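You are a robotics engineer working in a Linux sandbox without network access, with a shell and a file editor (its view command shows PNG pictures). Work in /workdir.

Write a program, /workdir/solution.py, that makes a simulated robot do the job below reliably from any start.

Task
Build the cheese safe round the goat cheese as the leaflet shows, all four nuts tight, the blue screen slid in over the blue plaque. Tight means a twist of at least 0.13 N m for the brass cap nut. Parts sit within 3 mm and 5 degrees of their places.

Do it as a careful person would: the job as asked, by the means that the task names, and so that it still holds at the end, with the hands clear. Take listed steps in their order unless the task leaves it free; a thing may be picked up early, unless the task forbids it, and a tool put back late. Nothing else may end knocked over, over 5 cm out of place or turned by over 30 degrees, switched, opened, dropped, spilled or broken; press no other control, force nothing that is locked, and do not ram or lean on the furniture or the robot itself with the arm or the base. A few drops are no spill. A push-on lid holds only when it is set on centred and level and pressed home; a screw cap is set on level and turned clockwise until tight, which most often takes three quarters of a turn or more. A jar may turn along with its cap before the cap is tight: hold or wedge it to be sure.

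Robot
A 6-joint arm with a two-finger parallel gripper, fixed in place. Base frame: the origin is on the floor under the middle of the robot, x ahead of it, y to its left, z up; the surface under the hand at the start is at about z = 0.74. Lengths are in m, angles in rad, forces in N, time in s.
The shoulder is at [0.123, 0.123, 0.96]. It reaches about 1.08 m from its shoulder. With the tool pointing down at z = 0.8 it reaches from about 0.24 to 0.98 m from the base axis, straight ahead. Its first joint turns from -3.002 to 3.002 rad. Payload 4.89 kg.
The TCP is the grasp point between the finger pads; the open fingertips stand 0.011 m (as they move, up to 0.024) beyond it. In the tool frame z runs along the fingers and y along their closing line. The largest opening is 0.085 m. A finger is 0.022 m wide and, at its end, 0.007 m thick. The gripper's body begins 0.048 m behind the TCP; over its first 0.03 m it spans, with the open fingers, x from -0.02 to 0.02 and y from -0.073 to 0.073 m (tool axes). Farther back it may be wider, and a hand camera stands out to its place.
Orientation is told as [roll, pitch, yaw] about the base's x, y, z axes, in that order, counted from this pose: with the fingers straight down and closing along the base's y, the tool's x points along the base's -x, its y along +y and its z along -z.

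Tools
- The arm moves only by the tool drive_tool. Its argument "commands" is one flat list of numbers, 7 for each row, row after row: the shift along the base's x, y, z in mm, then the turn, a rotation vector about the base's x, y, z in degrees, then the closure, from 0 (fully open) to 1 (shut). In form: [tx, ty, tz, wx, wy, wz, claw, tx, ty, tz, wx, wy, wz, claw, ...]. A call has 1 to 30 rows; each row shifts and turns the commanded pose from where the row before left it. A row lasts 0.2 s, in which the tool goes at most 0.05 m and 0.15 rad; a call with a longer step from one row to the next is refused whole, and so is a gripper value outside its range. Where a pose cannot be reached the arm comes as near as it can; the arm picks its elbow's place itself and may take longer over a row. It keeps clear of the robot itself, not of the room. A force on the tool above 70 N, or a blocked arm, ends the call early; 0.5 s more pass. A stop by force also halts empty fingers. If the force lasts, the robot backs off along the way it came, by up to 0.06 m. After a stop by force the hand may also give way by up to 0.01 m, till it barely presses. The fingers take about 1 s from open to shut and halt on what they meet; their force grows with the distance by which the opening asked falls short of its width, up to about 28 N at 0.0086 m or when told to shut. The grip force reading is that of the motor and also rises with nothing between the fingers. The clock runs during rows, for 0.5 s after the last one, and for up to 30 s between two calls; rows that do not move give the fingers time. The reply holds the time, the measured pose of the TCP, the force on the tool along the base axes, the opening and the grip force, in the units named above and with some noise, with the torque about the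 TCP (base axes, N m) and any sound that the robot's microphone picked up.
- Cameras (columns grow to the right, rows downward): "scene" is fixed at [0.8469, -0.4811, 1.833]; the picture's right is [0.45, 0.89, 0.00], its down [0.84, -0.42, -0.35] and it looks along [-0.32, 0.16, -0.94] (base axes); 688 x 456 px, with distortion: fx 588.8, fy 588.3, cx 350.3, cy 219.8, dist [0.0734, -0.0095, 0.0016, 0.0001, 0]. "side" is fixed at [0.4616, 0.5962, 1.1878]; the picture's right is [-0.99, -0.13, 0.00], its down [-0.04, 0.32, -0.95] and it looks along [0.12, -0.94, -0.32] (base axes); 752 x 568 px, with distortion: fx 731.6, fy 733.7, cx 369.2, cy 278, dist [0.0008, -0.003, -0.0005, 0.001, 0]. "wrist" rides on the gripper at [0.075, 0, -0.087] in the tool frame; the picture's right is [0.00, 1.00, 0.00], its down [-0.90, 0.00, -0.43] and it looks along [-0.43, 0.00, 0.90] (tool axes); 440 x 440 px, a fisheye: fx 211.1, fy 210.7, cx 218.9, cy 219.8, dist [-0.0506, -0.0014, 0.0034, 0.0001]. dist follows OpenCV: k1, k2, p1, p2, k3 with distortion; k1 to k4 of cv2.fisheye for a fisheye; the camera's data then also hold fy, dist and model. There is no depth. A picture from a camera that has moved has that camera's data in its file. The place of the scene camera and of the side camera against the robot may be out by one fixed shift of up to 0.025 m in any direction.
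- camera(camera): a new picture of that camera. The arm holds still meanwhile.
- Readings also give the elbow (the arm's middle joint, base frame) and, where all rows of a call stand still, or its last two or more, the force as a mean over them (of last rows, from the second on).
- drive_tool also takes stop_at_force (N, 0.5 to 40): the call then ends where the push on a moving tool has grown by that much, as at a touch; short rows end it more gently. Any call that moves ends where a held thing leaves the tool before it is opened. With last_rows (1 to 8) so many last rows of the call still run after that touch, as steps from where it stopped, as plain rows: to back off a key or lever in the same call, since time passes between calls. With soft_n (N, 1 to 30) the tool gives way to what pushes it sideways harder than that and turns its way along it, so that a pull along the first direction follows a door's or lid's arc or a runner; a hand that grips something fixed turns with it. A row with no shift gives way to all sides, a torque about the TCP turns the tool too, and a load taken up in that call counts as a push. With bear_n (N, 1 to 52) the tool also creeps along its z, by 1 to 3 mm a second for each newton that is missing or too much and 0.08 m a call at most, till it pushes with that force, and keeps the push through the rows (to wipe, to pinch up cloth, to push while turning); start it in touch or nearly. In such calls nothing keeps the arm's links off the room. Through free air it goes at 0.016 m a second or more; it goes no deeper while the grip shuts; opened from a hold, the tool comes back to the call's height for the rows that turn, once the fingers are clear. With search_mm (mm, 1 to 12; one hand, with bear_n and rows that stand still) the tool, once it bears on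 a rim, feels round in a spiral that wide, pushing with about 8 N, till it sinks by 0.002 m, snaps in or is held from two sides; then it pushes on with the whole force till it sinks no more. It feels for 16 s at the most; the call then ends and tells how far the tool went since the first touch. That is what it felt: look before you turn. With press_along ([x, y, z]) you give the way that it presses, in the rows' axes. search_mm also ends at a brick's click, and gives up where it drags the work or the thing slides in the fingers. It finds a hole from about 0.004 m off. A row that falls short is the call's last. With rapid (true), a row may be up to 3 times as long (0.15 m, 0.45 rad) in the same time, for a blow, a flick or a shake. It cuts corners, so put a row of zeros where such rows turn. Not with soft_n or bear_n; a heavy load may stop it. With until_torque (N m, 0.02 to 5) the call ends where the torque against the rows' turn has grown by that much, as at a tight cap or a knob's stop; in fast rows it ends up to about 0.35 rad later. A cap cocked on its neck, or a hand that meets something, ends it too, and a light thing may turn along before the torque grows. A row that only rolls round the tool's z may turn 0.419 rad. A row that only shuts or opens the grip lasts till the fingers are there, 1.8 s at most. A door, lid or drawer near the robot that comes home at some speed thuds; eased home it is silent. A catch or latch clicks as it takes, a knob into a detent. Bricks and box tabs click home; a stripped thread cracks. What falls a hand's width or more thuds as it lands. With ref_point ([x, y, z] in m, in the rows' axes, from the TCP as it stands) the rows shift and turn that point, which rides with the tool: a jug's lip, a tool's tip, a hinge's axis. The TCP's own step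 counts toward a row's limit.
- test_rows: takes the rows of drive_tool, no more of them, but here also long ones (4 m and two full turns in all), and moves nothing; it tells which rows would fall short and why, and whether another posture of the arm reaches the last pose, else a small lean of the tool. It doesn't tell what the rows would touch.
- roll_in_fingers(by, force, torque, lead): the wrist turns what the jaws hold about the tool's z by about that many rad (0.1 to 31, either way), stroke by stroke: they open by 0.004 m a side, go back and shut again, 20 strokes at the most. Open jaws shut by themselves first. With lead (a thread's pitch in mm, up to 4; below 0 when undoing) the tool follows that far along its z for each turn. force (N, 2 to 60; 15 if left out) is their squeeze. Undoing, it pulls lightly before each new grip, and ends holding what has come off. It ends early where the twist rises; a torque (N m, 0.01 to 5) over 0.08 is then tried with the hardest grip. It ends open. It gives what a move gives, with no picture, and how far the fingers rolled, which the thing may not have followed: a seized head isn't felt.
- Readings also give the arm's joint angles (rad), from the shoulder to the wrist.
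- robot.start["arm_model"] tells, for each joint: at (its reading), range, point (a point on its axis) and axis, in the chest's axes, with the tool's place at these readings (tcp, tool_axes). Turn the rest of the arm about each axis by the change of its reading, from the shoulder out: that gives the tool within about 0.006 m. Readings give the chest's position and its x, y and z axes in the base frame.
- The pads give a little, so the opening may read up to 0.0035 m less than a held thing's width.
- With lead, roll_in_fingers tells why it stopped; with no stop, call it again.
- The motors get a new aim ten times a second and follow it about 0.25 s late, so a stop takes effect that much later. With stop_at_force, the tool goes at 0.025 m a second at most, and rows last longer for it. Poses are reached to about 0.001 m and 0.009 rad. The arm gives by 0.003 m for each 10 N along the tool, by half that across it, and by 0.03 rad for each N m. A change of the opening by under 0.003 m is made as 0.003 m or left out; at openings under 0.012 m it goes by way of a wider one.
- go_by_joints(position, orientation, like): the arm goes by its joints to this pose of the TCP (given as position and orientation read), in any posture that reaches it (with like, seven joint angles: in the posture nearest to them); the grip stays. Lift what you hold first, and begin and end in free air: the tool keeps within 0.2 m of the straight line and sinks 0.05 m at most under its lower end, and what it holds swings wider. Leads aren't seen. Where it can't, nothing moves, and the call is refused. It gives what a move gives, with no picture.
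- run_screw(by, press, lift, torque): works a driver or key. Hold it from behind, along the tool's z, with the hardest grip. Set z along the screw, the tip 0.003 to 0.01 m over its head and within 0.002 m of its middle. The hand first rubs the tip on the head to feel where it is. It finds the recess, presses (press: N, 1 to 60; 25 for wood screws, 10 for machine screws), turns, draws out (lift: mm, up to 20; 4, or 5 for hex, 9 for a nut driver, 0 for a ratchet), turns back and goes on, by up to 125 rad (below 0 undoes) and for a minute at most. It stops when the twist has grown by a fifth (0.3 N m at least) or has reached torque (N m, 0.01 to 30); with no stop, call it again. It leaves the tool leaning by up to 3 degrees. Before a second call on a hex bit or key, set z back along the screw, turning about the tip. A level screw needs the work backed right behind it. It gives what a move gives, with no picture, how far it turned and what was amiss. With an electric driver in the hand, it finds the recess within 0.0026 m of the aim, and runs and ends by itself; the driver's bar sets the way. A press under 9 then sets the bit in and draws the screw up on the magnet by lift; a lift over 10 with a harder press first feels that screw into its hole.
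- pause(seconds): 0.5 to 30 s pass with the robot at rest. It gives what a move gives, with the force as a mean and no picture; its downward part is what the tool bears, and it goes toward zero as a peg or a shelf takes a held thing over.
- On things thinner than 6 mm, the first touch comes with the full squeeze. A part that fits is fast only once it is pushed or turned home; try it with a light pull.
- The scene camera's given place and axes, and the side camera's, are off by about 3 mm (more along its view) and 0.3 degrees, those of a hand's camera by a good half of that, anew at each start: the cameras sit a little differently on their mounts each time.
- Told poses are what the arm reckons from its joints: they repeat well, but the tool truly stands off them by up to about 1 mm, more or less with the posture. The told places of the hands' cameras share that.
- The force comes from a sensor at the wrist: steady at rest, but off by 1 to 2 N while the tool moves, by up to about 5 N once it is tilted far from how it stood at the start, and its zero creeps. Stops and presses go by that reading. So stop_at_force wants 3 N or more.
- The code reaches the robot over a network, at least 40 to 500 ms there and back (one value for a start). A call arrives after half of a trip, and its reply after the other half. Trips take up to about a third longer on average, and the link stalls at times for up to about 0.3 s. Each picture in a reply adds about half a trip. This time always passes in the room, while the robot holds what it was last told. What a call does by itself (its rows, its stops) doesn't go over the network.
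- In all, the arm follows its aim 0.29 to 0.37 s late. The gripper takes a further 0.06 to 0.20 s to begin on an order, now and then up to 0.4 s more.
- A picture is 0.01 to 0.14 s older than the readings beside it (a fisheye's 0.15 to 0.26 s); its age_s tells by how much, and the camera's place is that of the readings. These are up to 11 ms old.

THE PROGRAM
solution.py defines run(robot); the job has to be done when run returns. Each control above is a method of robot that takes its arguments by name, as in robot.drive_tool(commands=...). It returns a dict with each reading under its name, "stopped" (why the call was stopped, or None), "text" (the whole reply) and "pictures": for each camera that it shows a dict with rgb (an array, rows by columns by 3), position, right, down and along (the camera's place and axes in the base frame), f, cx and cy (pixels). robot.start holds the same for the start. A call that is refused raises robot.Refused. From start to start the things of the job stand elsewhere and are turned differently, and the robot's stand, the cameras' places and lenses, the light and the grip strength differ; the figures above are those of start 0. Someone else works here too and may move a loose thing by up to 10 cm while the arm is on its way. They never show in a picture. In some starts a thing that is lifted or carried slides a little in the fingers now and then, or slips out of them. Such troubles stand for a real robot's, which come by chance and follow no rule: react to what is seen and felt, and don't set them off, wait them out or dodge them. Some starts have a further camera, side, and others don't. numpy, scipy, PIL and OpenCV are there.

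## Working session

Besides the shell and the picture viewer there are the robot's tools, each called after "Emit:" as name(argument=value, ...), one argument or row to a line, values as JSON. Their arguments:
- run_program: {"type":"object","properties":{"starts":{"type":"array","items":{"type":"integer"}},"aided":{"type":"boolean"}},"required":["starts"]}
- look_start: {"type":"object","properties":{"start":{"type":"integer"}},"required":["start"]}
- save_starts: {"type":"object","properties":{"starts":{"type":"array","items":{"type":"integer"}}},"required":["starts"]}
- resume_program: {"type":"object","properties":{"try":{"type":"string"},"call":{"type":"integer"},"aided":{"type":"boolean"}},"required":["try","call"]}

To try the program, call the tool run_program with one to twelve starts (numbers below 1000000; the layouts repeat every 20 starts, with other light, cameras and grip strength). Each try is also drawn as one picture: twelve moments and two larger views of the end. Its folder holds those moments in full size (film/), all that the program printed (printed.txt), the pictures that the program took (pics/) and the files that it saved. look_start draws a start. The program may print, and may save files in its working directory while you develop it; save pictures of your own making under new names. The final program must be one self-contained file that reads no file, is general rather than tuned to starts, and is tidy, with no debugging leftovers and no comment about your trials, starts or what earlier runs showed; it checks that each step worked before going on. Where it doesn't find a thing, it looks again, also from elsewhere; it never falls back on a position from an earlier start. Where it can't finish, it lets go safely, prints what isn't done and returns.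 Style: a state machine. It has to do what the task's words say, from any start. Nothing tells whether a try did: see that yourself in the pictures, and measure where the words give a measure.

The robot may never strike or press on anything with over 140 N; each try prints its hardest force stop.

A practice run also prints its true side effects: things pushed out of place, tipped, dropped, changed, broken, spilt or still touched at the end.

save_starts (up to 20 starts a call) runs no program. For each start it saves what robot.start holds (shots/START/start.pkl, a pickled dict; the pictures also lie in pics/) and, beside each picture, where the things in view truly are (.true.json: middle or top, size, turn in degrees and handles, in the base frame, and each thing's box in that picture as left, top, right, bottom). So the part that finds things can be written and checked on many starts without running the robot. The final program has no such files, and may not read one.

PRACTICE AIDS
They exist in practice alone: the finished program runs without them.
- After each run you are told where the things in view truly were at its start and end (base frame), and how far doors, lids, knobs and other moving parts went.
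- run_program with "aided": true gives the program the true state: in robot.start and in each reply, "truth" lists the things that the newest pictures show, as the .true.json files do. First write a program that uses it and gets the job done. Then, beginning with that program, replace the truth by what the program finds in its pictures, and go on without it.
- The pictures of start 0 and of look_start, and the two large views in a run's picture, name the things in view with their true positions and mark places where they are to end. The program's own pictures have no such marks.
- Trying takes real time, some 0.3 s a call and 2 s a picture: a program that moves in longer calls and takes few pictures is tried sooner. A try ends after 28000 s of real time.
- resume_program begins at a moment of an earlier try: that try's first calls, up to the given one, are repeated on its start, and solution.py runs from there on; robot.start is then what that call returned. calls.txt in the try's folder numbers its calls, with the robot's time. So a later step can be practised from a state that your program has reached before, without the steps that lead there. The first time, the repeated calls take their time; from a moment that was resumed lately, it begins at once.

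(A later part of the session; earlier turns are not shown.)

```bash
cd /workdir; sed -n 1,360p src/70_job.py
```

```text
# ---------------------------------------------------------------- the job

State = enum.Enum('State', 'FIND_BASE CALIBRATE SURVEY FIND_PLAQUE CHOOSE LOCATE APPROACH REACH_IN DRAG GRASP LIFT ALIGN '
                           'INSERT SLIDE_IN RELEASE FASTEN VERIFY PARK SQUARE_UP RECOVER FINISH GIVE_UP END')

HEADROOM = 0.195  # over the table; clears everything but the leaflet
TWISTS = (0.2, 0.2, 0.2, 0.175, 0.175, 0.155)  # N m asked of a nut in turn; a weak grip slips before the first
ENGAGED = 15      # rad that a nut turns at least on a well-started thread
SPREAD = 36       # mm that the fingers are open to drag a fallen screen or to reach round it
PATIENCE = 70     # setbacks allowed between one part and the next; one that calls for a search counts as five


class Job:
    """The state machine. Each state is a method that returns the next state."""

    def __init__(self, robot):
        self.arm = Arm(robot)
        self.camera = HandCamera(self.arm)
        self.floor = TABLE
        self.base = self.rack = self.leaflet = self.table = None
        self.is_oriented = False
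        self.loose = {part: [] for part in ORDER}   # poses of the parts that are still to be fetched
        self.fitted = {part: {} for part in ORDER}  # poses on the base, by slot
        self.part = self.where = None               # the kind in work, and where that part last stood
        self.hold = self.slot = self.seat = None    # the plan for it
        self.held = self.gripped = None             # its pose in the tool's frame, now and when it was gripped
        self.nudge = (0, 0)                         # how many mm beside its seat it is aimed
        self.turned = 0.0                           # how far the nut in work has been screwed on
        self.setbacks = 0

    def run(self):
        state = State.FIND_BASE
        while state is not State.END:
            state = self.step(state)

    def step(self, state):
        try:
            return getattr(self, state.name.lower())()
        except (Setback, self.arm.robot.Refused) as reason:
            return State.END if state is State.GIVE_UP else self.retry(State.RECOVER, reason)

    def retry(self, state, reason):
        """Counts a setback and goes on with this state, unless there have been too many."""
        print(f'{self.part.name if self.part else "base"}: {reason}')
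        self.setbacks += 5 if state in (State.FIND_BASE, State.SURVEY) else 1
        return state if self.setbacks <= PATIENCE else State.GIVE_UP

    # ------------------------------------------------ what is known

    def fittings(self):
        """The parts put on the base, as (shape, pose) pairs."""
        return [(part.shape, self.base @ seat) for part in ORDER for seat in self.fitted[part].values()]

    def kit(self):
        """The safe, the rack and the loose parts, without the one in work."""
        rack = [] if self.rack is None else [(RACK, self.rack)]
        return [(BASE_WITH_RODS, self.base)] + self.fittings() + rack + [(part.shape, where) for part in ORDER for where in self.loose[part]]

    def obstacles(self):
        return self.kit() + ([] if self.leaflet is None else [(LEAFLET, self.leaflet)])

    def open_seats(self, part):
        return [slot for slot in range(len(part.seats)) if slot not in self.fitted[part]]

    def on_safe(self, where):
        return np.abs((inverse(self.base) @ where)[:2, 3]).max() < 0.11

    def in_rack(self, where):
        return self.rack is not None and apart(where, self.rack) < 0.075 and is_upright(where) and where[2, 3] < self.floor + 0.02

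    def inland(self, points):
        """How far these points lie inside the table's edge."""
        return (TABLE_TOP.points.max(axis=0) - np.abs(carry(inverse(self.table), points)))[..., :2].min(axis=-1)

    def leave(self, where):
        """Notes that the part in work is loose again, and is the next to be fetched."""
        self.loose[self.part].insert(0, where)
        self.where = self.held = None

    def done(self, seat):
        """Notes that the part in work is in its place."""
        self.fitted[self.part][self.slot] = seat
        self.where, self.setbacks = None, 0
        return State.CHOOSE

    def spot(self, part, views, centre, half, wanted):
        """Further parts of a kind in these views. If too few stand on the table, it also looks for fallen ones."""
        tall = [thing for thing in self.kit() if thing[0] not in (NUT, CHEESE, ROOF) or self.on_safe(thing[1])]
        views = [view.behind(tall) for view in views]
        found = [where for where in part.find(views, centre, half, self.floor)
                 if not self.on_safe(where) and all(apart(where, known) > 0.015 for known in self.loose[part])]
        if part is self.part and (len(found) < wanted or part in RACKED):
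            views = [view.behind((part.shape, where) for where in found) for view in views]
            found += part.find_fallen(views, centre, half, self.floor)
            if part.perch:
                found += filter(self.on_safe, part.find(views, self.base[:3, 3], 0.11, self.floor + part.perch * MM))
        return found

    def track_rack(self, views):
        """Finds the rack, or finds it again near where it was, and moves the screens in it along."""
        centre, half = (self.base[:3, 3], 0.6) if self.rack is None else (self.rack[:3, 3], 0.13)
        filled = [self.rack is None or any(apart(where, rack_slot(self.rack, slot)) < 0.019 for where in filter(self.in_rack, self.loose[part]))
                  for slot, part in enumerate(RACKED)]
        rack = find_rack(views, centre, half, self.floor, filled)
        if rack is None:
            return
        for part in set(RACKED):
            is_short = len(self.loose[part]) < len(self.open_seats(part))
            slots = [(filled[slot], rack_slot(rack, slot)) for slot in range(4) if RACKED[slot] is part]
            self.loose[part] = ([where for where in self.loose[part] if not self.in_rack(where)]
                                + [where for is_filled, where in slots if is_filled or is_short and part.stands_at(views, where)])
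        self.rack = rack

    def track_safe(self, view):
        """Refines the base's pose from a view of it or of its roof. Tells whether it was seen."""
        shape, seat = (ROOF_TOP, self.fitted[ROOFS][0]) if self.fitted[ROOFS] else (BASE_TOP, np.eye(4))
        view = view.behind(thing for thing in self.fittings() if thing[0] is not ROOF)
        where, share = fit(view, shape, self.base @ seat, (3 * MM, 3 * MM, 2 * MM, 1e-6, 1e-6, 0.03), (4, 3, 2))
        if share > 0.6:
            self.base = level(*(where @ inverse(seat))[:2, 3], self.floor, yaw_of(where @ inverse(seat)))
        return share > 0.6

    def refind_safe(self):
        """Looks for the safe from above, where it was and round about."""
        view = self.look_down(self.base[:3, 3], 0.32, bearing(self.base[:3, 3]) + np.sin(2.4 * self.setbacks))
        if self.track_safe(view):
            return
        seat = self.fitted[ROOFS].get(0)
        found = (find_base([view], self.base[:3, 3], 0.15, self.floor) if seat is None
                 else find_roof([view], self.base[:3, 3], 0.15, self.floor + seat[2, 3]))
        for where in found:
            self.base = level(*where[:2, 3], self.floor, yaw_of(self.base) + wrap(yaw_of(where) - yaw_of(self.base), QUARTER))

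    # ------------------------------------------------ planning

    def effort(self, tool, opening, things):
        """How awkward it is to bring the hand straight down to a pose; infinite if that cannot be done."""
        outline = np.vstack([gripper_shape(opening * MM).points, WRIST.points])
        if not attainable(tool) or carry(tool, outline)[:, 2].min() < self.floor + 1.5 * MM:
            return np.inf
        room = 0.015
        for rise in (0, 0.03, 0.07, 0.13):
            room = min(room, room_for(shifted(tool, UP * rise), opening * MM, things, room))
            if room < 2.5 * MM:
                return np.inf
        return (0.015 - room) / (3 * MM) + abs(twist_of(tool)) / 3

    def best_seat(self, hold):
        """The effort, the slot and the seat with which the part is most easily put in, in this hold."""
        part, things, best = self.part, self.obstacles(), (np.inf, None, None)
        for slot, turn in itertools.product(self.open_seats(part), part.symmetry):
            seat = part.seats[slot] @ level(0, 0, 0, turn)
            cost = self.effort(self.base @ seat @ hold, part.width + 10, things)
            if cost < best[0]:
                best = (cost, slot, seat)
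        return best

    def plan(self, ways):
        """Settles on the cheapest of these ways to take the part, and on its seat. Tells whether there is one.

        Where no hold serves for putting it in as well, there is no seat, and the part is to be parked and gripped anew.
        """
        part, things = self.part, self.obstacles()
        best = (np.inf,)
        for cost, hold, alike in ways:
            if cost >= best[0]:
                break
            detour = 20 * is_upright(alike[0])
            pick, where = min(((self.effort(where @ hold, part.wide, things), where) for where in alike), key=lambda pair: pair[0])
            if cost + pick + detour < best[0]:
                best = (cost + pick + detour, where, hold, None, None)
            if cost + pick >= best[0] or not is_upright(where) or not is_centred(hold):
                continue
            put, slot, seat = self.best_seat(hold)
            if cost + pick + put < best[0]:
                best = (cost + pick + put, where, hold, slot, seat)
        if best[0] < np.inf:
            self.where, self.hold, self.slot, self.seat = best[1:]
        return best[0] < np.inf

    def parking_place(self, posture, holds):
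        """A pose of the part on the table, in this posture, with room for it and for the hand in these holds."""
        places = plan_grid(self.base[:3, 3], 0.6, 0.02, self.floor + 0.01).reshape(-1, 3)
        reach = np.linalg.norm(places[:, :2], axis=1)
        places, shape, things = places[(reach > 0.42) & (reach < 0.8)], self.part.shape, self.obstacles()
        room = np.minimum(distances(places, things), self.inland(places) - 0.05)
        merit = np.minimum(room, shape.radius + 0.07) - 0.1 * np.linalg.norm(places - self.arm.aim[:3, 3], axis=1)

        def cost(where):
            space = min(gap((shape, where), things, 0.06), self.inland(carry(where, shape.points)).min() - 0.03)
            if space < 0.012:
                return np.inf
            return max(self.effort(where @ hold, self.part.wide, things) for hold in holds) - space / (10 * MM)

        for place in places[np.argsort(-merit)[self.setbacks % 4:160:4]]:
            options = [level(*place[:2], self.floor, yaw) @ posture for yaw in turns(15)]
            costs = [cost(where) + 0.5 * np.linalg.norm(turn_of(inverse(self.arm.aim) @ where @ holds[0])) for where in options]
            if min(costs) < 3:
                return options[np.argmin(costs)]
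        raise Setback('there is no room to put it down')

    def hold_in_plane(self, where):
        """A pose alike and a hold by which a fallen screen can be taken by the faces of its top rail, or None."""
        part, things = self.part, self.obstacles() + [(TABLE_TOP, self.table), (STAND, np.eye(4))]

        def is_free(tools):
            return all(attainable(tool) and room_for(tool, SPREAD * MM, things, 3 * MM) >= 3 * MM for tool in tools)

        for end, side in itertools.product(part.either_end(where), (0, np.pi)):
            hold = part.hold(0, part.tips, side, 0)
            if is_free([end @ hold]) and is_free(reversed(self.arm.route(drawn_back(end @ hold), self.cruising_height()))):
                return end, hold
        return None

    def way_to_edge(self):
        """Level poses of a fallen screen's frame, clear of other things if it can be, to where its top juts over the table's edge."""
        part, step, yaws = self.part, 10 * MM, turns(15)
        length, depth = TABLE_TOP.points.max(axis=0)[:2]
        xs, ys = np.arange(-length, length, step), np.arange(-depth + (part.tips - 14) * MM - ON_FRAME[1, 3], depth, step)
        places = carry(self.table, np.insert(spots(xs, ys), 2, 3 * MM, axis=1))
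        blocked = (distances(places, self.obstacles()) < 6 * MM).reshape(len(xs), -1).astype(float)
        footprints = [distances(plan_grid((0, 0), 0.12, step, 0).reshape(-1, 3), [(part.shape, level(0, 0, 0, yaw) @ ON_FRAME)]) < 0 for yaw in yaws]
        costs = 1 + 3 * np.dstack([ndimage.correlate(blocked, mask.reshape(25, 25).astype(float), mode='constant') for mask in footprints])
        costs += (np.clip(0.06 - self.inland(places), 0, 1) * 200 + 1000 * (np.linalg.norm(places[:, :2], axis=1) > 0.9)).reshape(len(xs), -1, 1)
        frames = [inverse(self.table) @ end @ inverse(ON_FRAME) for end in part.either_end(self.where)]
        starts = {(np.abs(xs - frame[0, 3]).argmin(), np.abs(ys - frame[1, 3]).argmin(), np.abs(wrap(yaws - yaw_of(frame))).argmin()): frame
                  for frame in frames}
        totals = spread_costs(costs, list(starts))

        def pose_of(cell):
            return self.table @ level(xs[cell[0]], ys[cell[1]], 3 * MM, yaws[cell[2]])

        for goal in sorted(itertools.product(range(0, len(xs), 2), [0], (0, 1, -1 % len(yaws))), key=lambda cell: totals[cell]):
            if self.hold_in_plane(pose_of(goal) @ ON_FRAME) is not None:
                cells = trace_back(totals, goal)
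                start = self.table @ starts[cells[0]]
                return [level(*start[:2, 3], self.floor + 3 * MM, yaw_of(start))] + [pose_of(cell) for cell in cells[1:] or cells]
        raise Setback('there is no room for it at the edge of the table')

    # ------------------------------------------------ moving and looking

    def look(self):
        return self.camera.look()

    def room_at(self, tool, things):
        """How near the arm, the hand and its load come to these things, up to 3 cm."""
        if self.held is None:
            return room_for(tool, WIDEST, things, 0.03)
        return min(room_for(tool, self.part.width * MM, things, 0.03), gap((self.part.shape, tool @ self.held), things))

    def near_leaflet(self, tool):
        return self.leaflet is not None and self.room_at(tool, [(LEAFLET, self.leaflet)]) < 0.025

    def cruising_height(self):
        """The tool's height at which it and its load pass over the things on the table."""
        if self.held is None:
            return self.floor + HEADROOM + 0.025
        points = carry(self.held, self.part.shape.points)
        hanging = points[:, 2] if self.part is ROOFS else np.linalg.norm(points, axis=1)
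        return self.floor + HEADROOM + hanging.max()

    def travel(self, goal):
        height = self.cruising_height()
        poses = self.arm.route(goal, height)
        if any(self.near_leaflet(tool) for tool in poses if tool[2, 3] > height - MM):
            poses = self.arm.route(goal, height + 0.11)
        self.arm.follow(poses)

    def skim(self, goal):
        """Carries the part at the goal's height where that way is clear, so that it would not fall far."""
        poses, things = self.arm.route(goal, goal[2, 3]), self.obstacles()
        needed = min(0.015, self.room_at(self.arm.aim, things), self.room_at(goal, things)) - MM
        if all(attainable(tool) and self.room_at(tool, things) > needed for tool in poses):
            self.arm.follow(poses)
        else:
            self.travel(goal)

    def look_down(self, place, height, yaw=None):
        """A picture from over a place, with the tool at least this high over the table."""
        swing = swing_at(place)
        twist = np.clip(wrap(swing - (bearing(place) if yaw is None else yaw)), -2.6, 2.6)
        tool = tool_down((place[0], place[1], self.floor + height), swing - twist)
        while self.near_leaflet(within_reach(tool)):
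            tool = shifted(tool, UP * 0.03)
        self.travel(tool)
        return self.look()

    def look_at(self, place, height, yaw):
        """A picture from nearly straight over a place, with the hand beside it."""
        return self.look_down(place + 0.03 * heading(yaw), height, yaw)

    # ------------------------------------------------ the part in the hand

    def holding(self):
        askew = 8 * (self.part is NUTS and not is_upright(self.where))
        return self.arm.is_squeezing and -2.5 < self.arm.opening / MM - self.part.width < 2.5 + askew

    def check_hold(self, view):
        """Updates the part's pose in the hand. Tells whether it is still held well enough to be put in."""
        if not self.holding():
            raise Setback('it has left the fingers')
        if self.part.is_watched:
            self.held = fit_held(view, self.part.seen_held, self.held, self.part.bite * MM)
        change = self.held @ inverse(self.gripped)
        return np.linalg.norm(change[:3, 3]) < self.part.leeway * MM and np.linalg.norm(turn_of(change)) < 5 * DEG

    def tool_at(self, height):
        """The tool's pose that has the held part this many mm over its seat."""
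        return self.base @ self.seat @ level(*np.multiply((*self.nudge, height), MM)) @ inverse(self.held)

    def height(self):
        """How many mm the held part is over its seat."""
        return (inverse(self.base @ self.seat) @ self.arm.told @ self.held)[2, 3] / MM

    def aim_at(self, height):
        self.arm.settle(self.tool_at(height), self.held[:3, 3])

    def track_past_load(self, view):
        return self.track_safe(view.behind([(self.part.shape, view.tool @ self.held)]))

    def measure(self):
        """Looks at the held part and at the safe. Tells whether the hold is good and whether the safe was seen."""
        view = self.look()
        return self.check_hold(view), self.track_past_load(view) or self.part is ROOFS

    def lower(self):
        """Goes straight down until the part touches, slowly where it may. Tells whether it is on its seat."""
        for mark, step in ((self.part.entry - 17, 1), (8, 3), (-5, 1)):
            if -5 <= mark < self.height() - 1:
                if not self.arm.creep(shifted(self.arm.aim, UP * (mark - self.height()) * MM), 3.5, step * MM):
                    break
        if not self.holding():
            raise Setback('it has left the fingers')
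        return self.height() < self.part.seated

    def back_off(self, height):
        """Rises to a height over the seat, looks at the part and the safe again and aims anew."""
        self.arm.rise((height - self.height()) * MM)
        self.measure()
        self.aim_at(max(height, self.height()))

    def let_go(self, opening):
        self.arm.grip(opening * MM)
        self.held = None
        if is_tipped(self.arm.aim):
            self.arm.move(drawn_back(self.arm.aim), 0.015)
        self.arm.rise(0.04)

    def close_in(self):
        """Goes the last way to the hold, minding a touch. Returns the next state."""
        if self.arm.creep(self.where @ self.hold, 6, 5 * MM):
            return State.GRASP
        self.let_go(max(self.part.wide, self.arm.opening / MM))
        self.leave(self.where)
        return self.retry(State.LOCATE, 'the fingers met something')

    def set_down(self):
        """Brings the held part to rest on the table, still in the fingers. Returns its pose."""
```

```bash
cd /workdir; sed -n 361,710p src/70_job.py
```

```text
        arm, rest = self.arm, self.where
        if self.part in RACKED:
            return self.stand_on_rack()
        if self.seat is not None and apart(arm.aim @ self.held, rest) < 0.03 and not self.on_safe(rest):
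            arm.move(shifted(rest @ inverse(self.held), UP * max((arm.aim @ self.held - rest)[2, 3], 0.01)), 0.005)
        else:
            if is_upright(rest) or np.allclose(self.hold, self.part.slanting_hold()):
                rest = self.parking_place(np.eye(4), [inverse(self.held)])
            else:
                rest = self.parking_place(lying(self.part.shape), [inverse(self.held), self.part.slanting_hold()])
            self.skim(shifted(rest @ inverse(self.held), UP * (0.03 + self.part.shape.radius / 2)))
            self.check_hold(self.look())
            arm.move(shifted(rest @ inverse(self.held), UP * 0.02), 0.01)
        arm.creep(shifted(rest @ inverse(self.held), UP * -6 * MM), 4, 1.5 * MM)
        return rest

    def stand_on_rack(self):
        """Stands a screen on top of the rack. Held off its middle, it comes down slantwise, which turns it square if it has sagged."""
        arm = self.arm
        rest = min((self.rack @ level(0, -38 * MM, 32 * MM, turn) for turn in (0, np.pi)),
                   key=lambda option: abs(twist_of(option @ inverse(self.held)) - twist_of(arm.aim)) + 9 * (not attainable(option @ inverse(self.held))))
        tool, slant = rest @ inverse(self.held), UP + rest[:3, 0] * (not is_centred(inverse(self.held)))
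        start = shifted(tool, slant * 0.045)
        self.skim(start)
        arm.creep(shifted(tool, slant * -8 * MM), 4, 2 * MM)
        return level(*(arm.told @ self.held)[:2, 3], rest[2, 3], yaw_of(rest))

    def seen_at(self, view):
        """The part's pose from its seat, or None if the view does not show it there."""
        part, seat = self.part, self.base @ self.seat
        spreads = (3 * MM, 3 * MM, 1e-6) if part is CHEESES else (0.7 * MM, 0.7 * MM, 4 * MM)
        fits = [fit(view.behind(self.fittings()), part.seen_held, seat @ level(0, 0, z * MM), (*spreads, 1e-6, 1e-6, 0.01), (4, 3, 2))
                for z in ((0,) if part in (CHEESES, NUTS) else (0, 8, 16, 24))]
        where, share = max(fits, key=lambda pair: pair[1] - pair[0][2, 3] * 5)
        return inverse(seat) @ where if share > 0.6 else None

    # ------------------------------------------------ states

    def find_base(self):
        for station in [self.arm.aim[:3, 3]] + [0.6 * heading(angle) for angle in (-0.6, 0.1, -1.2, 0.7)]:
            for self.base in find_base([self.look_down(station, 0.38)], station, 0.6, self.floor):
                return State.CALIBRATE
        return State.GIVE_UP

    def calibrate(self):
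        """Measures the base, the table's height and the hand camera's place on the tool."""
        centre = self.base[:3, 3]
        self.travel(tool_down(centre + UP * 0.32, bearing(centre)))
        shots = [self.camera.shoot()]
        for base in find_base([self.camera.develop(*shots[0])], centre, 0.15, self.floor):
            for twist in (135, 45, -45, -135):
                self.arm.follow(self.arm.route(tool_down(base[:3, 3] + UP * 0.19, swing_at(base[:3, 3]) - twist * DEG), 0))
                shots.append(self.camera.shoot())
            mount, base, share = calibrate([self.camera.develop(*shot) for shot in shots], base)
            if share > 0.8:
                self.camera.mount, self.base, self.floor, self.is_oriented = mount, base, base[2, 3], False
                return State.SURVEY
        return self.retry(State.FIND_BASE, 'its pictures do not agree')

    def survey(self):
        """Looks over the table, from more places if something is missing or an earlier search was in vain."""
        centre, views = self.base[:3, 3], []
        radius = np.clip(np.linalg.norm(centre[:2]) + 0.1, 0.55, 0.72)
        middle = bearing(centre) + 0.12 * np.sin(2.4 * self.setbacks)
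        wanted = {part: len(self.open_seats(part)) for part in ORDER if self.open_seats(part)}
        for outward, sweep in ((0, (0.55, 0, -0.55)), (-0.17, (-0.9, -0.3, 0.3, 0.9)), (0.13, (0.8, 0.3, -0.3, -0.8))):
            views += [self.look_down((radius + outward) * heading(middle + turn), 0.38) for turn in sweep]
            if self.leaflet is None:
                self.leaflet = find_leaflet(views, centre + 0.3 * heading(bearing(centre)), 0.35, self.floor)
            self.track_rack(views)
            for part in wanted:
                self.loose[part] = [where for where in self.loose[part] if part in RACKED and is_upright(where)]
                self.loose[part] += self.spot(part, views, centre, 0.65, wanted[part] - len(self.loose[part]))
            if self.setbacks < 10 and all(len(self.loose[part]) >= count for part, count in wanted.items()):
                break
        if self.table is None:
            self.table = find_table(views, centre, self.floor)
        return State.CHOOSE if self.is_oriented else State.FIND_PLAQUE

    def find_plaque(self):
        """Turns the base's frame so that the plaque lies on its -y side."""
        sides = [self.base @ level(0, 0, 0, k * QUARTER) for k in range(4)]
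        possible = []
        for side in sorted(sides, key=lambda side: side[:2, 1] @ self.base[:2, 3], reverse=True):
            view = self.look_down(carry(side, (0, -0.15, 0)), 0.225, yaw_of(side) + QUARTER)
            mark = plaque_mark(view.behind(self.obstacles()[1:]), side)
            if mark is None or mark > 0.12:
                possible.append(side)
            if mark is not None and mark > 0.3:
                possible = [side]
                break
        if len(possible) != 1:
            return self.retry(State.FIND_BASE, 'its plaque is not seen')
        self.base, self.is_oriented = possible[0], True
        return State.CHOOSE

    def choose(self):
        self.part = next((part for part in ORDER if self.open_seats(part)), None)
        if self.part is None:
            return State.FINISH
        return State.LOCATE if self.loose[self.part] else self.retry(State.SURVEY, 'none is seen')

    def locate(self):
        """Looks at the next part from above, and round about in case it has been moved."""
        part, expected = self.part, self.loose[self.part][0]
        place = part.middle(expected)
        is_screen = part in RACKED and is_upright(expected)
        yaw = bearing(place) + (wrap(yaw_of(expected) - bearing(place), np.pi) if is_screen else 0)
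        view = self.look_at(place, 0.32 if self.on_safe(expected) and part is ROOFS else 0.225, yaw)
        if is_screen and self.in_rack(expected):
            self.track_rack([view])
        found = [self.loose[part].pop(0)] if self.loose[part] else []
        if is_screen:
            found = [part.seek(view, where) for where in found]
        elif not self.on_safe(expected):
            found = sorted(self.spot(part, [view], place, 0.13, 1), key=lambda where: np.linalg.norm(part.middle(where) - place))
        self.where = part.refine(view.behind(self.fittings()), found[0]) if found else None
        self.seat = None
        if self.where is None:
            return self.retry(State.SURVEY, 'it is not where it was')
        return State.REACH_IN if part in RACKED and not is_upright(self.where) else State.APPROACH

    def approach(self):
        """Brings the open fingers round the part, after a last look from close by."""
        part, arm = self.part, self.arm
        if not self.plan(part.holds(self.where)):
            self.loose[part].append(self.where)
            self.where = None
            return self.retry(State.SURVEY if len(self.loose[part]) == 1 else State.LOCATE, 'the hand cannot get at it')
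        arm.set_opening(part.wide * MM)
        self.travel(shifted(self.where @ self.hold, UP * (part.bite + 20) * MM))
        exact = part.refine(self.look().behind(self.fittings()), self.where)
        if exact is None:
            self.leave(self.where)
            return self.retry(State.LOCATE, 'it has moved')
        change, self.where = inverse(self.where) @ exact, exact
        if np.linalg.norm(change[:3, 3]) > 5 * MM or np.linalg.norm(turn_of(change)) > (6 if is_upright(exact) else 15) * DEG:
            return self.retry(State.APPROACH, 'it is not as it seemed')
        return self.close_in()

    def reach_in(self):
        """Brings the open fingers round the top rail of a fallen screen, if that rail stands free."""
        found = self.hold_in_plane(self.where)
        if found is None:
            return State.DRAG
        self.where, self.hold = found
        _, self.slot, self.seat = self.best_seat(self.hold)
        self.arm.set_opening(SPREAD * MM)
        self.travel(drawn_back(self.where @ self.hold))
        return self.close_in()

    def drag(self):
        """Drags a fallen screen with the fingertips, a stretch at a time: off what it leans on, close to the edge, and over it."""
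        arm, things, frames = self.arm, self.obstacles(), self.way_to_edge()
        height = (self.where @ inverse(ON_FRAME))[2, 3] - frames[0][2, 3]
        frames = frames[:8] if height > 2 * MM or len(frames) <= 8 else frames[:-4][:30]

        def efforts(press):
            return list(itertools.takewhile(np.isfinite, (self.effort(frame @ press, SPREAD, things) for frame in frames)))

        presses = [tool_down((0, 0, height + 3 * MM + fingertip(SPREAD * MM)), yaw) for yaw in turns(30)]
        costs, press = max(((efforts(press), press) for press in presses), key=lambda pair: 10 * len(pair[0]) - sum(pair[0]))
        if len(costs) < 2:
            raise Setback('the hand cannot get at it')
        arm.set_opening(SPREAD * MM)
        self.travel(shifted(frames[0] @ press, UP * (0.015 + height)))
        if not arm.creep(shifted(frames[0] @ press, UP * -(5 * MM + height)), 3.5, 1.5 * MM):
            press = inverse(frames[0]) @ arm.aim
            arm.bear_along([tool for a, b in zip(frames, frames[1:len(costs)]) for tool in way(between, a @ press, b @ press, 0.015, eased=False)])
        arm.rise(0.03)
        self.leave(frames[len(costs) - 1] @ inverse(frames[0]) @ self.where)
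        return self.retry(State.LOCATE, 'it has to be dragged to the edge of the table')

    def grasp(self):
        self.arm.grip(self.part.squeeze * MM)
        if not self.holding():
            self.let_go(self.part.wide)
            self.leave(self.where)
            return self.retry(State.LOCATE, 'the fingers missed it')
        view = self.look()
        change, miss = inverse(view.tool) @ self.where @ self.hold, self.part.miss(view, self.where)
        self.held = self.gripped = pose((change[0, 3], 0, change[2, 3]), (0, turn_of(change)[1], 0)) @ inverse(self.hold) @ miss
        return State.LIFT

    def lift(self):
        """Lifts the part. A nut on the safe is tried with a light pull first, as it may be on its thread."""
        start = self.arm.aim
        if self.part is NUTS and self.on_safe(self.where) and not self.arm.creep(shifted(start, UP * 8 * MM), 4, MM):
            self.arm.move(start)
            self.slot = min(self.open_seats(NUTS), key=lambda slot: apart(self.base @ NUTS.seats[slot], self.where))
            self.seat = NUTS.seats[self.slot]
            return State.RELEASE
        self.turned = 0.0
        self.arm.rise(0.035, 0.012)
        if not self.check_hold(self.look()):
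            return self.retry(State.PARK, 'it has slid in the fingers')
        return self.retry(State.PARK, 'it has to be gripped anew') if self.seat is None else State.ALIGN

    def align(self):
        """Brings the part over its seat, close above the place where it enters."""
        self.nudge = (0, 0)
        tool = self.tool_at(0)
        if self.part is not CHEESES or apart(tool, self.arm.aim) > 0.015:
            self.travel(shifted(tool, UP * max(self.cruising_height() - tool[2, 3], (self.part.entry + 30) * MM)))
        is_held_well, is_seen = self.measure()
        if not is_seen:
            self.refind_safe()
            return self.retry(State.ALIGN, 'the safe has moved')
        if is_held_well:
            self.arm.move(self.tool_at(self.height()), 0.01)
            is_free = self.arm.creep(self.tool_at(self.part.entry + 5), 3.5, 3 * MM)
            if not is_free and self.height() < self.part.seated:
                return State.RELEASE
            is_held_well = is_free and self.measure()[0]
        if not is_held_well:
            return self.retry(State.PARK, 'it has slid in the fingers')
        self.aim_at(self.part.entry + 5)
        return State.SLIDE_IN if self.part in RACKED or self.part is POSTS else State.INSERT

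    def slide_in(self):
        """Lowers a screen into its grooves, or a post over its rod. Bearing down would shift it in the fingers, so it is tried spot by spot."""
        part = self.part
        for nudge in (*part.nudges, None):
            if self.lower():
                if self.height() > 2 and part in RACKED:
                    self.arm.creep(self.tool_at(-2), 10, MM)
                return State.RELEASE
            if part is POSTS and self.height() < part.entry - 6:
                return State.INSERT
            if nudge is not None:
                self.nudge = nudge
                self.back_off(max(self.height() + 3, part.entry + 5))
        return self.retry(State.PARK, 'it does not go in')

    def insert(self):
        """Lowers the part to its seat; where it catches, aims anew and feels for the way in."""
        for width in (1.5, 2, 2.5, 3):
            if self.lower():
                return State.RELEASE
            self.back_off(self.height() + 3)
            if not self.lower():
                self.arm.feel_in(width)
                self.check_hold(self.look())
        return State.RELEASE if self.lower() else self.retry(State.PARK, 'it does not go in')

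    def release(self):
        self.where = self.base @ self.seat
        if self.part is not NUTS:
            self.let_go(self.part.width + 12)
            return State.VERIFY
        self.arm.grip(28 * MM)
        self.held = None
        return State.FASTEN

    def fasten(self):
        """Turns the nut that sits on its stud until it is tight. One that binds at once is turned back off."""
        arm, is_tight = self.arm, False
        place = carry(self.where, NUTS.hold(0, NUTS.tips + 5.5, 0, 0)[:3, 3])
        arm.settle(tool_down(place, yaw_of(arm.aim)), np.array([0, 0, 0.015]))
        for twist in TWISTS:
            rolled, is_tight = arm.roll(by=24, force=15, torque=twist, lead=0.8)
            self.turned += rolled
            if is_tight or not rolled:
                break
        if is_tight and self.turned < ENGAGED:
            arm.roll(by=-self.turned - 6, force=30, lead=-0.8)
        self.let_go(28)
        if not is_tight or self.turned < ENGAGED:
            return State.VERIFY
        self.track_safe(self.look_at(self.base[:3, 3], 0.26, yaw_of(arm.aim)).behind([(NUT, self.where)]))
        return self.done(self.seat)

    def verify(self):
        """Looks whether the part is in its place, from further sides if need be."""
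        part, yaw = self.part, yaw_of(self.arm.aim)
        seat = self.base @ self.seat
        for place, turn in ((self.base[:3, 3], 0), (seat[:3, 3], 0), (seat[:3, 3], QUARTER), (seat[:3, 3], -QUARTER)):
            view = self.look_at(place, 0.26, yaw + turn)
            if part is not ROOFS:
                self.track_safe(view.behind([(part.shape, seat)]))
            off = self.seen_at(view)
            if off is not None:
                break
        self.where = None
        if off is None:
            return self.retry(State.SURVEY, 'it is not on its seat')
        if part is NUTS or not part.is_home(off):
            self.leave(self.base @ self.seat @ off)
            return self.retry(State.LOCATE, 'it is not home')
        return self.done(self.seat @ level(*np.clip(off[:2, 3], -0.8 * MM, 0.8 * MM), 0) if part is ROOFS else self.seat)

    def park(self):
        """Puts the held part down on the table, to be gripped anew."""
        rest = self.set_down()
        if self.part in RACKED:
            self.arm.grip(15 * MM)
            self.where, self.held = rest, None
            return State.SQUARE_UP
        self.let_go(self.part.wide)
        self.leave(rest)
        return State.LOCATE

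    def square_up(self):
        """Moves the open fingers along a standing screen to a new hold, without leaving it."""
        if not self.plan([(cost, hold, [self.where]) for cost, hold, _ in self.part.holds(self.where)]):
            raise Setback('the hand cannot get at it')
        self.arm.move(self.where @ self.hold, 0.008)
        return State.GRASP

    def recover(self):
        """Gets clear after an unforeseen stop, or after the part has left the fingers."""
        arm = self.arm
        if self.held is not None:
            if self.holding():
                return State.PARK
            under = arm.aim @ self.held
            if apart(under, self.where) > 0.03:
                self.where = level(*self.part.middle(under)[:2], self.floor, yaw_of(under))
        self.let_go(max(arm.opening / MM, self.part.width + 12 if self.part else 0))
        if not self.is_oriented:
            return State.FIND_BASE
        self.refind_safe()
        if self.where is not None and self.seat is not None and apart(self.where, self.base @ self.seat) < 0.02:
            return State.VERIFY
        if self.where is not None:
            self.leave(self.where)
        return State.CHOOSE

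    def finish(self):
        self.arm.rise(0.08)
        print('The cheese safe is built.')
        return State.END

    def give_up(self):
        print('Not done: ' + ', '.join(f'{len(self.open_seats(part))} x {part.name}' for part in ORDER if self.open_seats(part)))
        if self.held is not None and self.holding():
            self.set_down()
            self.let_go(self.part.wide)
        self.arm.rise(0.05)
        return State.END


def run(robot):
    Job(robot).run()
```

```bash
cd /workdir; cat src/30_vision.py
```

```text
# ---------------------------------------------------------------- pictures

CLIPPED = 249
CONTRASTS = {
    'dark': (-0.33, -0.33, -0.33),
    'pale': (0.33, 0.33, 0.33),
    'wood': (1.0, 0.0, -1.0),
    'straw': (-0.5, 1.0, -0.5),
    'brass': (0.6, 0.4, -1.0),
    'blue': (-1.0, 0.0, 1.0),
    'any': (0.0, 0.0, 0.0),
}


def within(values, low, high, soft):
    return np.clip(0.5 + np.minimum(values - low, high - values) / soft, 0, 1)


# Surfaces by brightness (the table's is 1) and the logarithms of red over green and green over blue.
SURFACES = {
    'light': lambda light, a, b: light,
    'table': lambda light, a, b: within(a, -0.05, 0.045, 0.03) * within(b, -0.06, 0.04, 0.03) * within(light, 0.45, 9, 0.1),
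    'straw': lambda light, a, b: within(a, 0.03, 0.17, 0.04) * within(b, 0.31, 0.56, 0.06) * within(light, 0.5, 9, 0.1),
    'wood': lambda light, a, b: within(a, 0.09, 0.5, 0.05) * within(b - a, -0.06, 0.26, 0.08) * within(b, 0.14, 9, 0.06),
    'oak': lambda light, a, b: within(a, 0.185, 0.5, 0.05) * within(b - a, -0.03, 0.26, 0.08) * within(light, 0.25, 9, 0.1),
    'base': lambda *colour: np.maximum(SURFACES['oak'](*colour), SURFACES['straw'](*colour)),
    'pine': lambda light, a, b: within(a, 0.09, 0.21, 0.04) * within(b - a, 0.01, 0.2, 0.06) * within(light, 0.55, 9, 0.15),
    'brass': lambda light, a, b: within(a, 0.05, 0.4, 0.05) * within(b - a, 0.4, 9, 0.16) * within(light, 0.25, 9, 0.1),
    'blue': lambda light, a, b: within(a + b, -9, -0.22, 0.15) * within(light, 0.08, 9, 0.04),
    'dark': lambda light, a, b: within(light, -9, 0.45, 0.15),
    'rind': lambda light, a, b: within(a, -0.01, 0.07, 0.03) * within(b, 0.035, 0.16, 0.03) * within(light, 0.6, 9, 0.1),
    'print': lambda light, a, b: np.maximum(within(a + b, 0.12, 9, 0.08), within(light, -9, 0.5, 0.1)),
}


def camera_of(picture):
    axes = np.array([picture['right'], picture['down'], picture['along']], float).T
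    return pose(picture['position'], Rotation.from_matrix(axes).as_rotvec())


class View:
    """A picture of the hand camera, with the tool's pose and the fingers' opening."""

    def __init__(self, picture, tool, opening, mount=MOUNT, white=None):
        self.lens = np.array([picture['f'], picture.get('fy', picture['f'])])
        self.middle = np.array([picture['cx'], picture['cy']])
        self.dist = picture['dist']
        self.tool, self.camera, self.maps = tool, tool @ mount, {}
        self.hand, self.things = [(gripper_shape(opening), tool)], []
        raw = np.asarray(picture['rgb'], np.float32)
        self.white, brightness = table_white(raw, white)
        self.rgb = raw / (self.white * brightness).astype(np.float32)
        self.clipped = raw > CLIPPED
        self.size = np.array(raw.shape[1::-1])

    @property
    def eye(self):
        return self.camera[:3, 3]

    def pixels(self, local):
        """The pixels of points given in the camera's frame."""
        k = self.dist
        radius = np.hypot(local[..., 0], local[..., 1]) + 1e-12
        angle = np.arctan2(radius, local[..., 2])
        square = np.minimum(angle, 1.6) ** 2
        gain = angle / radius * (1 + square * (k[0] + square * (k[1] + square * (k[2] + square * k[3]))))
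        return local[..., :2] * gain[..., None] * self.lens + self.middle

    def project(self, points):
        return self.pixels(carry(inverse(self.camera), points))

    def rays(self, pixels):
        """Where these pixels would lie in a pinhole camera of focal length 1."""
        flat = (np.reshape(pixels, (-1, 1, 2)) - self.middle) / self.lens
        return cv2.fisheye.undistortPoints(flat, np.eye(3), np.array(self.dist[:4], float)).astype(np.float32)

    def framed(self, pixels):
        return np.linalg.norm(pixels - (self.size - 1) / 2, axis=-1) < self.size[0] / 2 - 4

    def behind(self, things):
        """The same view, minding that these (shape, pose) pairs hide what lies behind them."""
        view = copy.copy(self)
        view.things = self.things + list(things)
        return view

    def sees(self, points):
        """Which points lie in the picture and are not hidden."""
        flat = np.reshape(points, (-1, 3))
        seen = self.framed(self.project(flat))
        for shape, where in self.hand + self.things:
            back = inverse(where)
            eye, local = carry(back, self.eye), carry(back, flat[seen])
            hidden = np.zeros(len(local), bool)
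            for solid in shape.solids:
                hidden |= solid.hides(eye, local, 1.5 * MM)
            seen[np.flatnonzero(seen)[hidden]] = False
        return seen.reshape(np.shape(points)[:-1])

    def colours(self, points):
        return sample(self.rgb, self.project(points))

    def clear(self):
        """The pixels that show the room, not the hand or what it holds."""
        grid = np.dstack(np.meshgrid(np.arange(self.size[0]), np.arange(self.size[1])))
        mask = self.framed(grid).astype(np.uint8)
        shares = np.linspace(0, 1, 7)[:, None, None]
        for shape, where in self.hand:
            for solid in shape.solids:
                points = solid.ends[:, 0] * shares + solid.ends[:, 1] * (1 - shares)
                pixels = self.project(carry(where, points.reshape(-1, 3)))
                cv2.fillConvexPoly(mask, cv2.convexHull(pixels.astype(np.int32)), 0)
        return cv2.erode(mask, np.ones((7, 7), np.uint8)).astype(np.float32)

    def creases(self):
        """For four directions, how near each pixel is to an edge across that direction; 0 on the hand."""
        smooth = cv2.GaussianBlur(np.log(self.rgb + 0.08), (0, 0), 0.8)
        down, right = np.gradient(smooth, axis=(0, 1))
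        slopes = [np.linalg.norm(right * np.cos(angle) + down * np.sin(angle), axis=2) for angle in np.arange(4) * np.pi / 4]
        return [cv2.GaussianBlur((np.tanh(slope / 0.1) - 0.35).astype(np.float32) * self.clear, (0, 0), 1.0) for slope in slopes]

    def map_of(self, kind):
        """For each pixel, how much it looks like this kind of surface, from 0 to 1. Overexposed colours are guessed."""
        if kind not in self.maps:
            red, green, blue = np.moveaxis(cv2.GaussianBlur(self.rgb, (0, 0), 0.7) + 0.02, 2, 0)
            a, b = np.log(red / green), np.log(green / blue)
            b = np.where(self.clipped[..., 1], np.maximum(1.25 * b, 0), b)
            a = np.where(self.clipped[..., 0], np.maximum(a, np.minimum(b / 2, 0.125)), a)
            self.maps[kind] = SURFACES[kind]((red + green + blue) / 3, a, b)
        return self.maps[kind]


def sample(image, pixels, how=cv2.INTER_LINEAR):
    flat = np.reshape(pixels, (-1, 2)).astype(np.float32)
    count = len(flat)
    grid = np.pad(flat, ((0, 1024 - count % 1024), (0, 0))).reshape(-1, 1024, 2)
    values = cv2.remap(image, grid[..., 0], grid[..., 1], how, borderMode=cv2.BORDER_REPLICATE)
    return values.reshape((-1,) + image.shape[2:])[:count].reshape(np.shape(pixels)[:-1] + image.shape[2:])


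def table_white(raw, white=None):
    """The colour cast and the brightness of the pale table top in a picture."""
    pixels = cv2.blur(raw, (5, 5))[::3, ::3].reshape(-1, 3) + 1.0
    shade = pixels / (1.0 if white is None else white)
    pale = (shade.max(axis=1) - shade.min(axis=1) < 0.2 * shade.max(axis=1)) & (shade.mean(axis=1) > 70)
    if pale.sum() < 50:
        return (np.ones(3) if white is None else white), 170.0
    pixels, lights = pixels[pale], pixels[pale].mean(axis=1)
    brightness = np.percentile(lights, 75)
    if white is None:
        table = pixels[lights > 0.82 * brightness]
        table = table[table.max(axis=1) <= max(CLIPPED, np.percentile(table.max(axis=1), 5))]
        white = np.median(table / table.mean(axis=1, keepdims=True), axis=0)
    return white, brightness


# ---------------------------------------------------------------- fitting shapes to edges

class Edges:
    """Points along the edges of a shape that a view should show, in the shape's frame."""

    def __init__(self, view, shape, where, spacing=2.5, hidden_too=False):
        self.view = view
        eye = carry(inverse(where), view.eye)
        lines = [(a, b, contrast, np.cross(UP, b - a), False) for a, b, contrast in shape.marks if eye[2] > a[2]]
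        for solid in shape.solids if shape.contrast else ():
            middle = solid.points.mean(axis=0)
            for a, b in solid.outline(eye):
                across = np.cross(b - a, a - eye)
                if min(a[2], b[2]) > shape.outline_from:
                    lines.append((a, b, shape.contrast, across * np.sign(across @ (middle - a)), True))
        rows = []
        for a, b, contrast, inward, is_outline in lines:
            length = np.linalg.norm(np.diff(view.project(carry(where, [a, b])), axis=0))
            count = int(np.clip(length / spacing + 0.5, 1, 60))
            trim = min(0.4, 1.5 / max(length, 1e-6)) if count > 2 else 0.0
            for share in trim + (1 - 2 * trim) * (np.arange(count) + 0.5) / count:
                rows.append([*(a + share * (b - a)), *unit(b - a), *unit(inward), *CONTRASTS[contrast], is_outline])
        rows = np.array(rows).reshape(-1, 13)
        points, inward, is_outline = rows[:, :3], rows[:, 6:9], rows[:, 12:] > 0
        keep = view.sees(carry(where, points)) | hidden_too
        outside = points - inward * 0.3 * MM
        probe = np.where(is_outline, eye + 3 * (outside - eye), points + UP * 0.3 * MM)
        for solid in shape.solids:
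            keep &= ~solid.hides(eye, probe)
        rows = rows[keep]
        self.points, self.along, self.inward, self.contrast = rows[:, :3], rows[:, 3:6], rows[:, 6:9], rows[:, 9:12]

    def lay(self, local):
        """The points' pixels and inward normals, with the shape at this pose in the camera's frame."""
        stack = np.array([self.points, self.points + self.along * 1e-4, self.points + self.inward * 1e-4])
        pixels, ahead, within = self.view.pixels(carry(local, stack))
        normals = unit((ahead - pixels)[:, ::-1] * (-1, 1))
        return pixels, normals * np.sign(np.sum(normals * (within - pixels), axis=1, keepdims=True))

    def steps(self, pixels, normals, offsets):
        """How strongly the picture steps the expected way at these offsets along the normals."""
        sideways = np.array([-1.0, 0.0, 1.0])[:, None, None, None] * (normals[:, ::-1] * (-1, 1))[:, None]
        places = pixels[:, None] + offsets[:, None] * normals[:, None] + sideways
        half = 0.75 * normals[:, None]
        change = (sample(self.view.rgb, places + half, cv2.INTER_CUBIC)
                  - sample(self.view.rgb, places - half, cv2.INTER_CUBIC)).mean(axis=0)
        signed = np.einsum('noc,nc->no', change, self.contrast)
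        return np.where(self.contrast.any(axis=1)[:, None], signed, np.linalg.norm(change, axis=2) * 0.6)

    def match(self, local, reach):
        """The nearest strong edge to each point: its pixel, the normal and a weight."""
        pixels, normals = self.lay(local)
        offsets = np.arange(-reach - 0.5, reach + 0.75, 0.5)
        steps = self.steps(pixels, normals, offsets)
        inner = steps[:, 1:-1]
        peaks = (inner >= steps[:, :-2]) & (inner > steps[:, 2:])
        ranking = np.where(peaks, inner, 0) * np.exp(-0.5 * (offsets[1:-1] / reach) ** 2)
        best, rows = ranking.argmax(axis=1) + 1, np.arange(len(pixels))
        before, top, after = steps[rows, best - 1], steps[rows, best], steps[rows, best + 1]
        fine = np.clip(0.5 * (before - after) / np.minimum(before - 2 * top + after, -1e-6), -0.5, 0.5)
        weights = np.clip((top - 0.015) / 0.05, 0, 1) * (ranking.max(axis=1) > 0)
        return pixels + (offsets[best] + 0.5 * fine)[:, None] * normals, normals, weights

    def score(self, local):
        """The mean evidence for the edges with the shape at this pose."""
        pixels, normals = self.lay(local)
        steps = self.steps(pixels, normals, np.array([-1.0, 0.0, 1.0])).max(axis=1)
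        return np.mean(np.clip(steps / 0.12, -0.3, 1))


def adjust(edge_sets, locals_of, spreads, reaches=(5, 3, 2, 1.5), start=None):
    """Fits parameters to edges.

    locals_of(values) gives each set's pose in its camera's frame; the values are drawn to zero as
    far as their spreads allow. Returns the values and the share of edge points that were met.
    """
    spreads = np.asarray(spreads, float)
    values = np.zeros(len(spreads)) if start is None else np.array(start, float)
    if sum(len(edges.points) for edges in edge_sets) < 6:
        return values, 0.0
    for reach in reaches:
        matches = [edges.match(local, reach) if len(edges.points) else None
                   for edges, local in zip(edge_sets, locals_of(values))]
        weights = np.concatenate([match[2] for match in matches if match])

        def misses(trial):
            return np.concatenate([np.sum((edges.view.pixels(carry(local, edges.points)) - match[0]) * match[1], axis=1)
                                   for edges, local, match in zip(edge_sets, locals_of(trial), matches) if match])

        errors = misses(values)
        slopes = np.array([(misses(values + step) - errors) / 1e-5 for step in np.eye(len(values)) * 1e-5]).T
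        change = np.zeros(len(values))
        for scale in (0.6 * reach, 0.4 * reach, 0.3 * reach, 0.3 * reach):
            trust = weights / (1 + ((errors + slopes @ change) / scale) ** 2) ** 2
            change = -np.linalg.solve(slopes.T @ (slopes * trust[:, None]) + np.diag(spreads ** -2),
                                      slopes.T @ (errors * trust) + values * spreads ** -2)
        values = values + change
    return values, np.mean((weights > 0.2) & (np.abs(misses(values)) < 1.0))


def resting(where, turn=0.3):
    """The spreads, in its own axes, of a thing that may slide and turn on a level top."""
    up = np.abs(where[2, :3])
    return np.concatenate([20 * MM * (1 - up), turn * up]) + 1e-6


def fit(view, shape, where, spreads=None, reaches=(5, 3, 2)):
    """Refines a pose by shifts along and turns about its own axes. Returns it with the share of edges met."""
    spreads, values = resting(where) if spreads is None else spreads, np.zeros(6)

    def moved(trial):
        return where @ pose(trial[:3], trial[3:])

    for stage in (reaches, (1.5, 1.5)):
        values, share = adjust([Edges(view, shape, moved(values))], lambda trial: [inverse(view.camera) @ moved(trial)],
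                               spreads, stage, values)
    return moved(values), share


def fit_level(views, shape, rough):
    """Refines the place and the heading of a large thing in several views. Returns its pose with the share of edges met."""
    values = np.zeros(3)

    def moved(trial):
        return rough @ level(trial[0], trial[1], 0, trial[2])

    for reaches in ((9, 7, 5, 3), (3, 2, 1.5)):
        values, share = adjust([Edges(view, shape, moved(values)) for view in views],
                               lambda trial: [inverse(view.camera) @ moved(trial) for view in views], (0.02, 0.02, 0.1), reaches, values)
    return moved(values), share


def evidence(view, shape, where):
    """How strongly a view shows the edges of a shape at this pose."""
    edges = Edges(view, shape, where)
    return edges.score(inverse(view.camera) @ where) if len(edges.points) > 5 else -1.0


def misfit(view, shape, where):
    """By how many pixels the edges of a shape at this pose miss those of a view, up to 1.5."""
    edges, local = Edges(view, shape, where, spacing=1.0), inverse(view.camera) @ where
    if len(edges.points) < 6:
        return 1.5
    matched, normals, weights = edges.match(local, 2)
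    misses = np.abs(np.sum((matched - edges.lay(local)[0]) * normals, axis=1))
    return np.sqrt(np.mean(np.where(weights > 0.2, np.minimum(misses, 1.5), 1.5) ** 2))


def calibrate(views, base):
    """The hand camera's pose on the tool and the base's pose, from views of it with the hand turned different ways."""
    def poses_of(values):
        return MOUNT @ pose(values[:3], values[3:6]), base @ level(*values[6:])

    spreads = [2 * MM] * 3 + [0.003] * 3 + [0.02, 0.02, 1.5 * MM, 0.2]
    values = np.zeros(len(spreads))
    for reaches in ((6, 4, 3), (2, 1.5, 1.5)):
        mount, where = poses_of(values)
        for view in views:
            view.camera = view.tool @ mount
        values, share = adjust([Edges(view, BASE, where) for view in views],
                               lambda trial: [inverse(view.tool @ poses_of(trial)[0]) @ poses_of(trial)[1] for view in views],
                               spreads, reaches, values)
    return *poses_of(values), share


STILL = (0.3 * MM, 0.2 * MM, 0.5 * MM, 0.002, 0.002, 0.002)
SINKING = (0.2 * MM, 0.2 * MM, 2 * MM, 0.002, 0.002, 0.002)
LOOSE = (3 * MM, 0.3 * MM, 5 * MM, 0.02, 0.05, 0.005)


def fit_held(view, shape, held, slack):
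    """A held thing's pose in the tool's frame, given where it was last and how far it can slide.

    A straight slide is believed readily, any other change only where the picture speaks clearly for it.
    """
    still, score = settle_held(view, shape, held, STILL)
    sunk, sunk_score = scan_held(view, shape, held, slack)
    moved, moved_score = search_held(view, shape, held, slack)
    if moved_score > max(score, sunk_score) + 0.1:
        return moved
    return sunk if sunk_score > max(0.7, score - 0.03) else still


def slid(held, values):
    return pose(values[:3], values[3:]) @ held


def settle_held(view, shape, held, spreads):
    """Refines a held thing's pose in the tool's frame. Returns it with the evidence for its edges."""
    local = inverse(view.camera) @ view.tool
    edges = Edges(view, shape, view.tool @ held)
    if len(edges.points) < 6:
        return held, 0.0
    values, _ = adjust([edges], lambda trial: [local @ slid(held, trial)], spreads, (2.5, 1.5, 1.5))
    return slid(held, values), edges.score(local @ slid(held, values))


def scan_held(view, shape, held, slack):
    """How far a held thing has slid straight up or down. Returns its pose in the tool's frame with the evidence for its edges."""
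    local = inverse(view.camera) @ view.tool
    edges = Edges(view, shape, view.tool @ held, hidden_too=True)
    options = [shifted(held, -view.tool[2, :3] * slide) for slide in np.arange(-16 * MM, slack, MM)]
    return settle_held(view, shape, max(options, key=lambda option: edges.score(local @ option)), SINKING)


def search_held(view, shape, held, slack):
    """Where a held thing has slid and turned to. Returns its pose in the tool's frame with the evidence for its edges."""
    local = inverse(view.camera) @ view.tool
    edges = Edges(view, shape, view.tool @ held, spacing=4, hidden_too=True)
    normals = edges.lay(local @ held)[1]
    directions = np.round(np.arctan2(normals[:, 1], normals[:, 0]) / (np.pi / 4)).astype(int) % 4
    points = carry(held, edges.points)

    def scores(trials):
        moved = np.einsum('tij,pj->tpi', Rotation.from_rotvec(trials[:, 3:]).as_matrix(), points) + trials[:, None, :3]
        pixels = view.pixels(carry(local, moved))
        return sum(sample(view.creases[k], pixels[:, directions == k]).sum(axis=1) for k in np.unique(directions))

    random = np.random.default_rng(0)
    spreads = np.array([5 * MM, 0.2 * MM, 0, 0.02, 0.08, 0.003])
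    trials = random.normal(size=(5000, 6)) * spreads
    trials[:, :3] -= random.uniform(-8 * MM, slack, (len(trials), 1)) * view.tool[2, :3]
    spreads[2] = 6 * MM
    for shrink in (0.25, 0.12, 0.06):
        best = trials[np.argsort(-scores(trials))[:60]]
        trials = np.vstack([best, np.repeat(best, 25, axis=0) + random.normal(size=(1500, 6)) * spreads * shrink])
    best = trials[np.argsort(-scores(trials))[[0, 5, 20]]]
    return max((settle_held(view, shape, slid(held, values), LOOSE) for values in best), key=lambda pair: pair[1])
```

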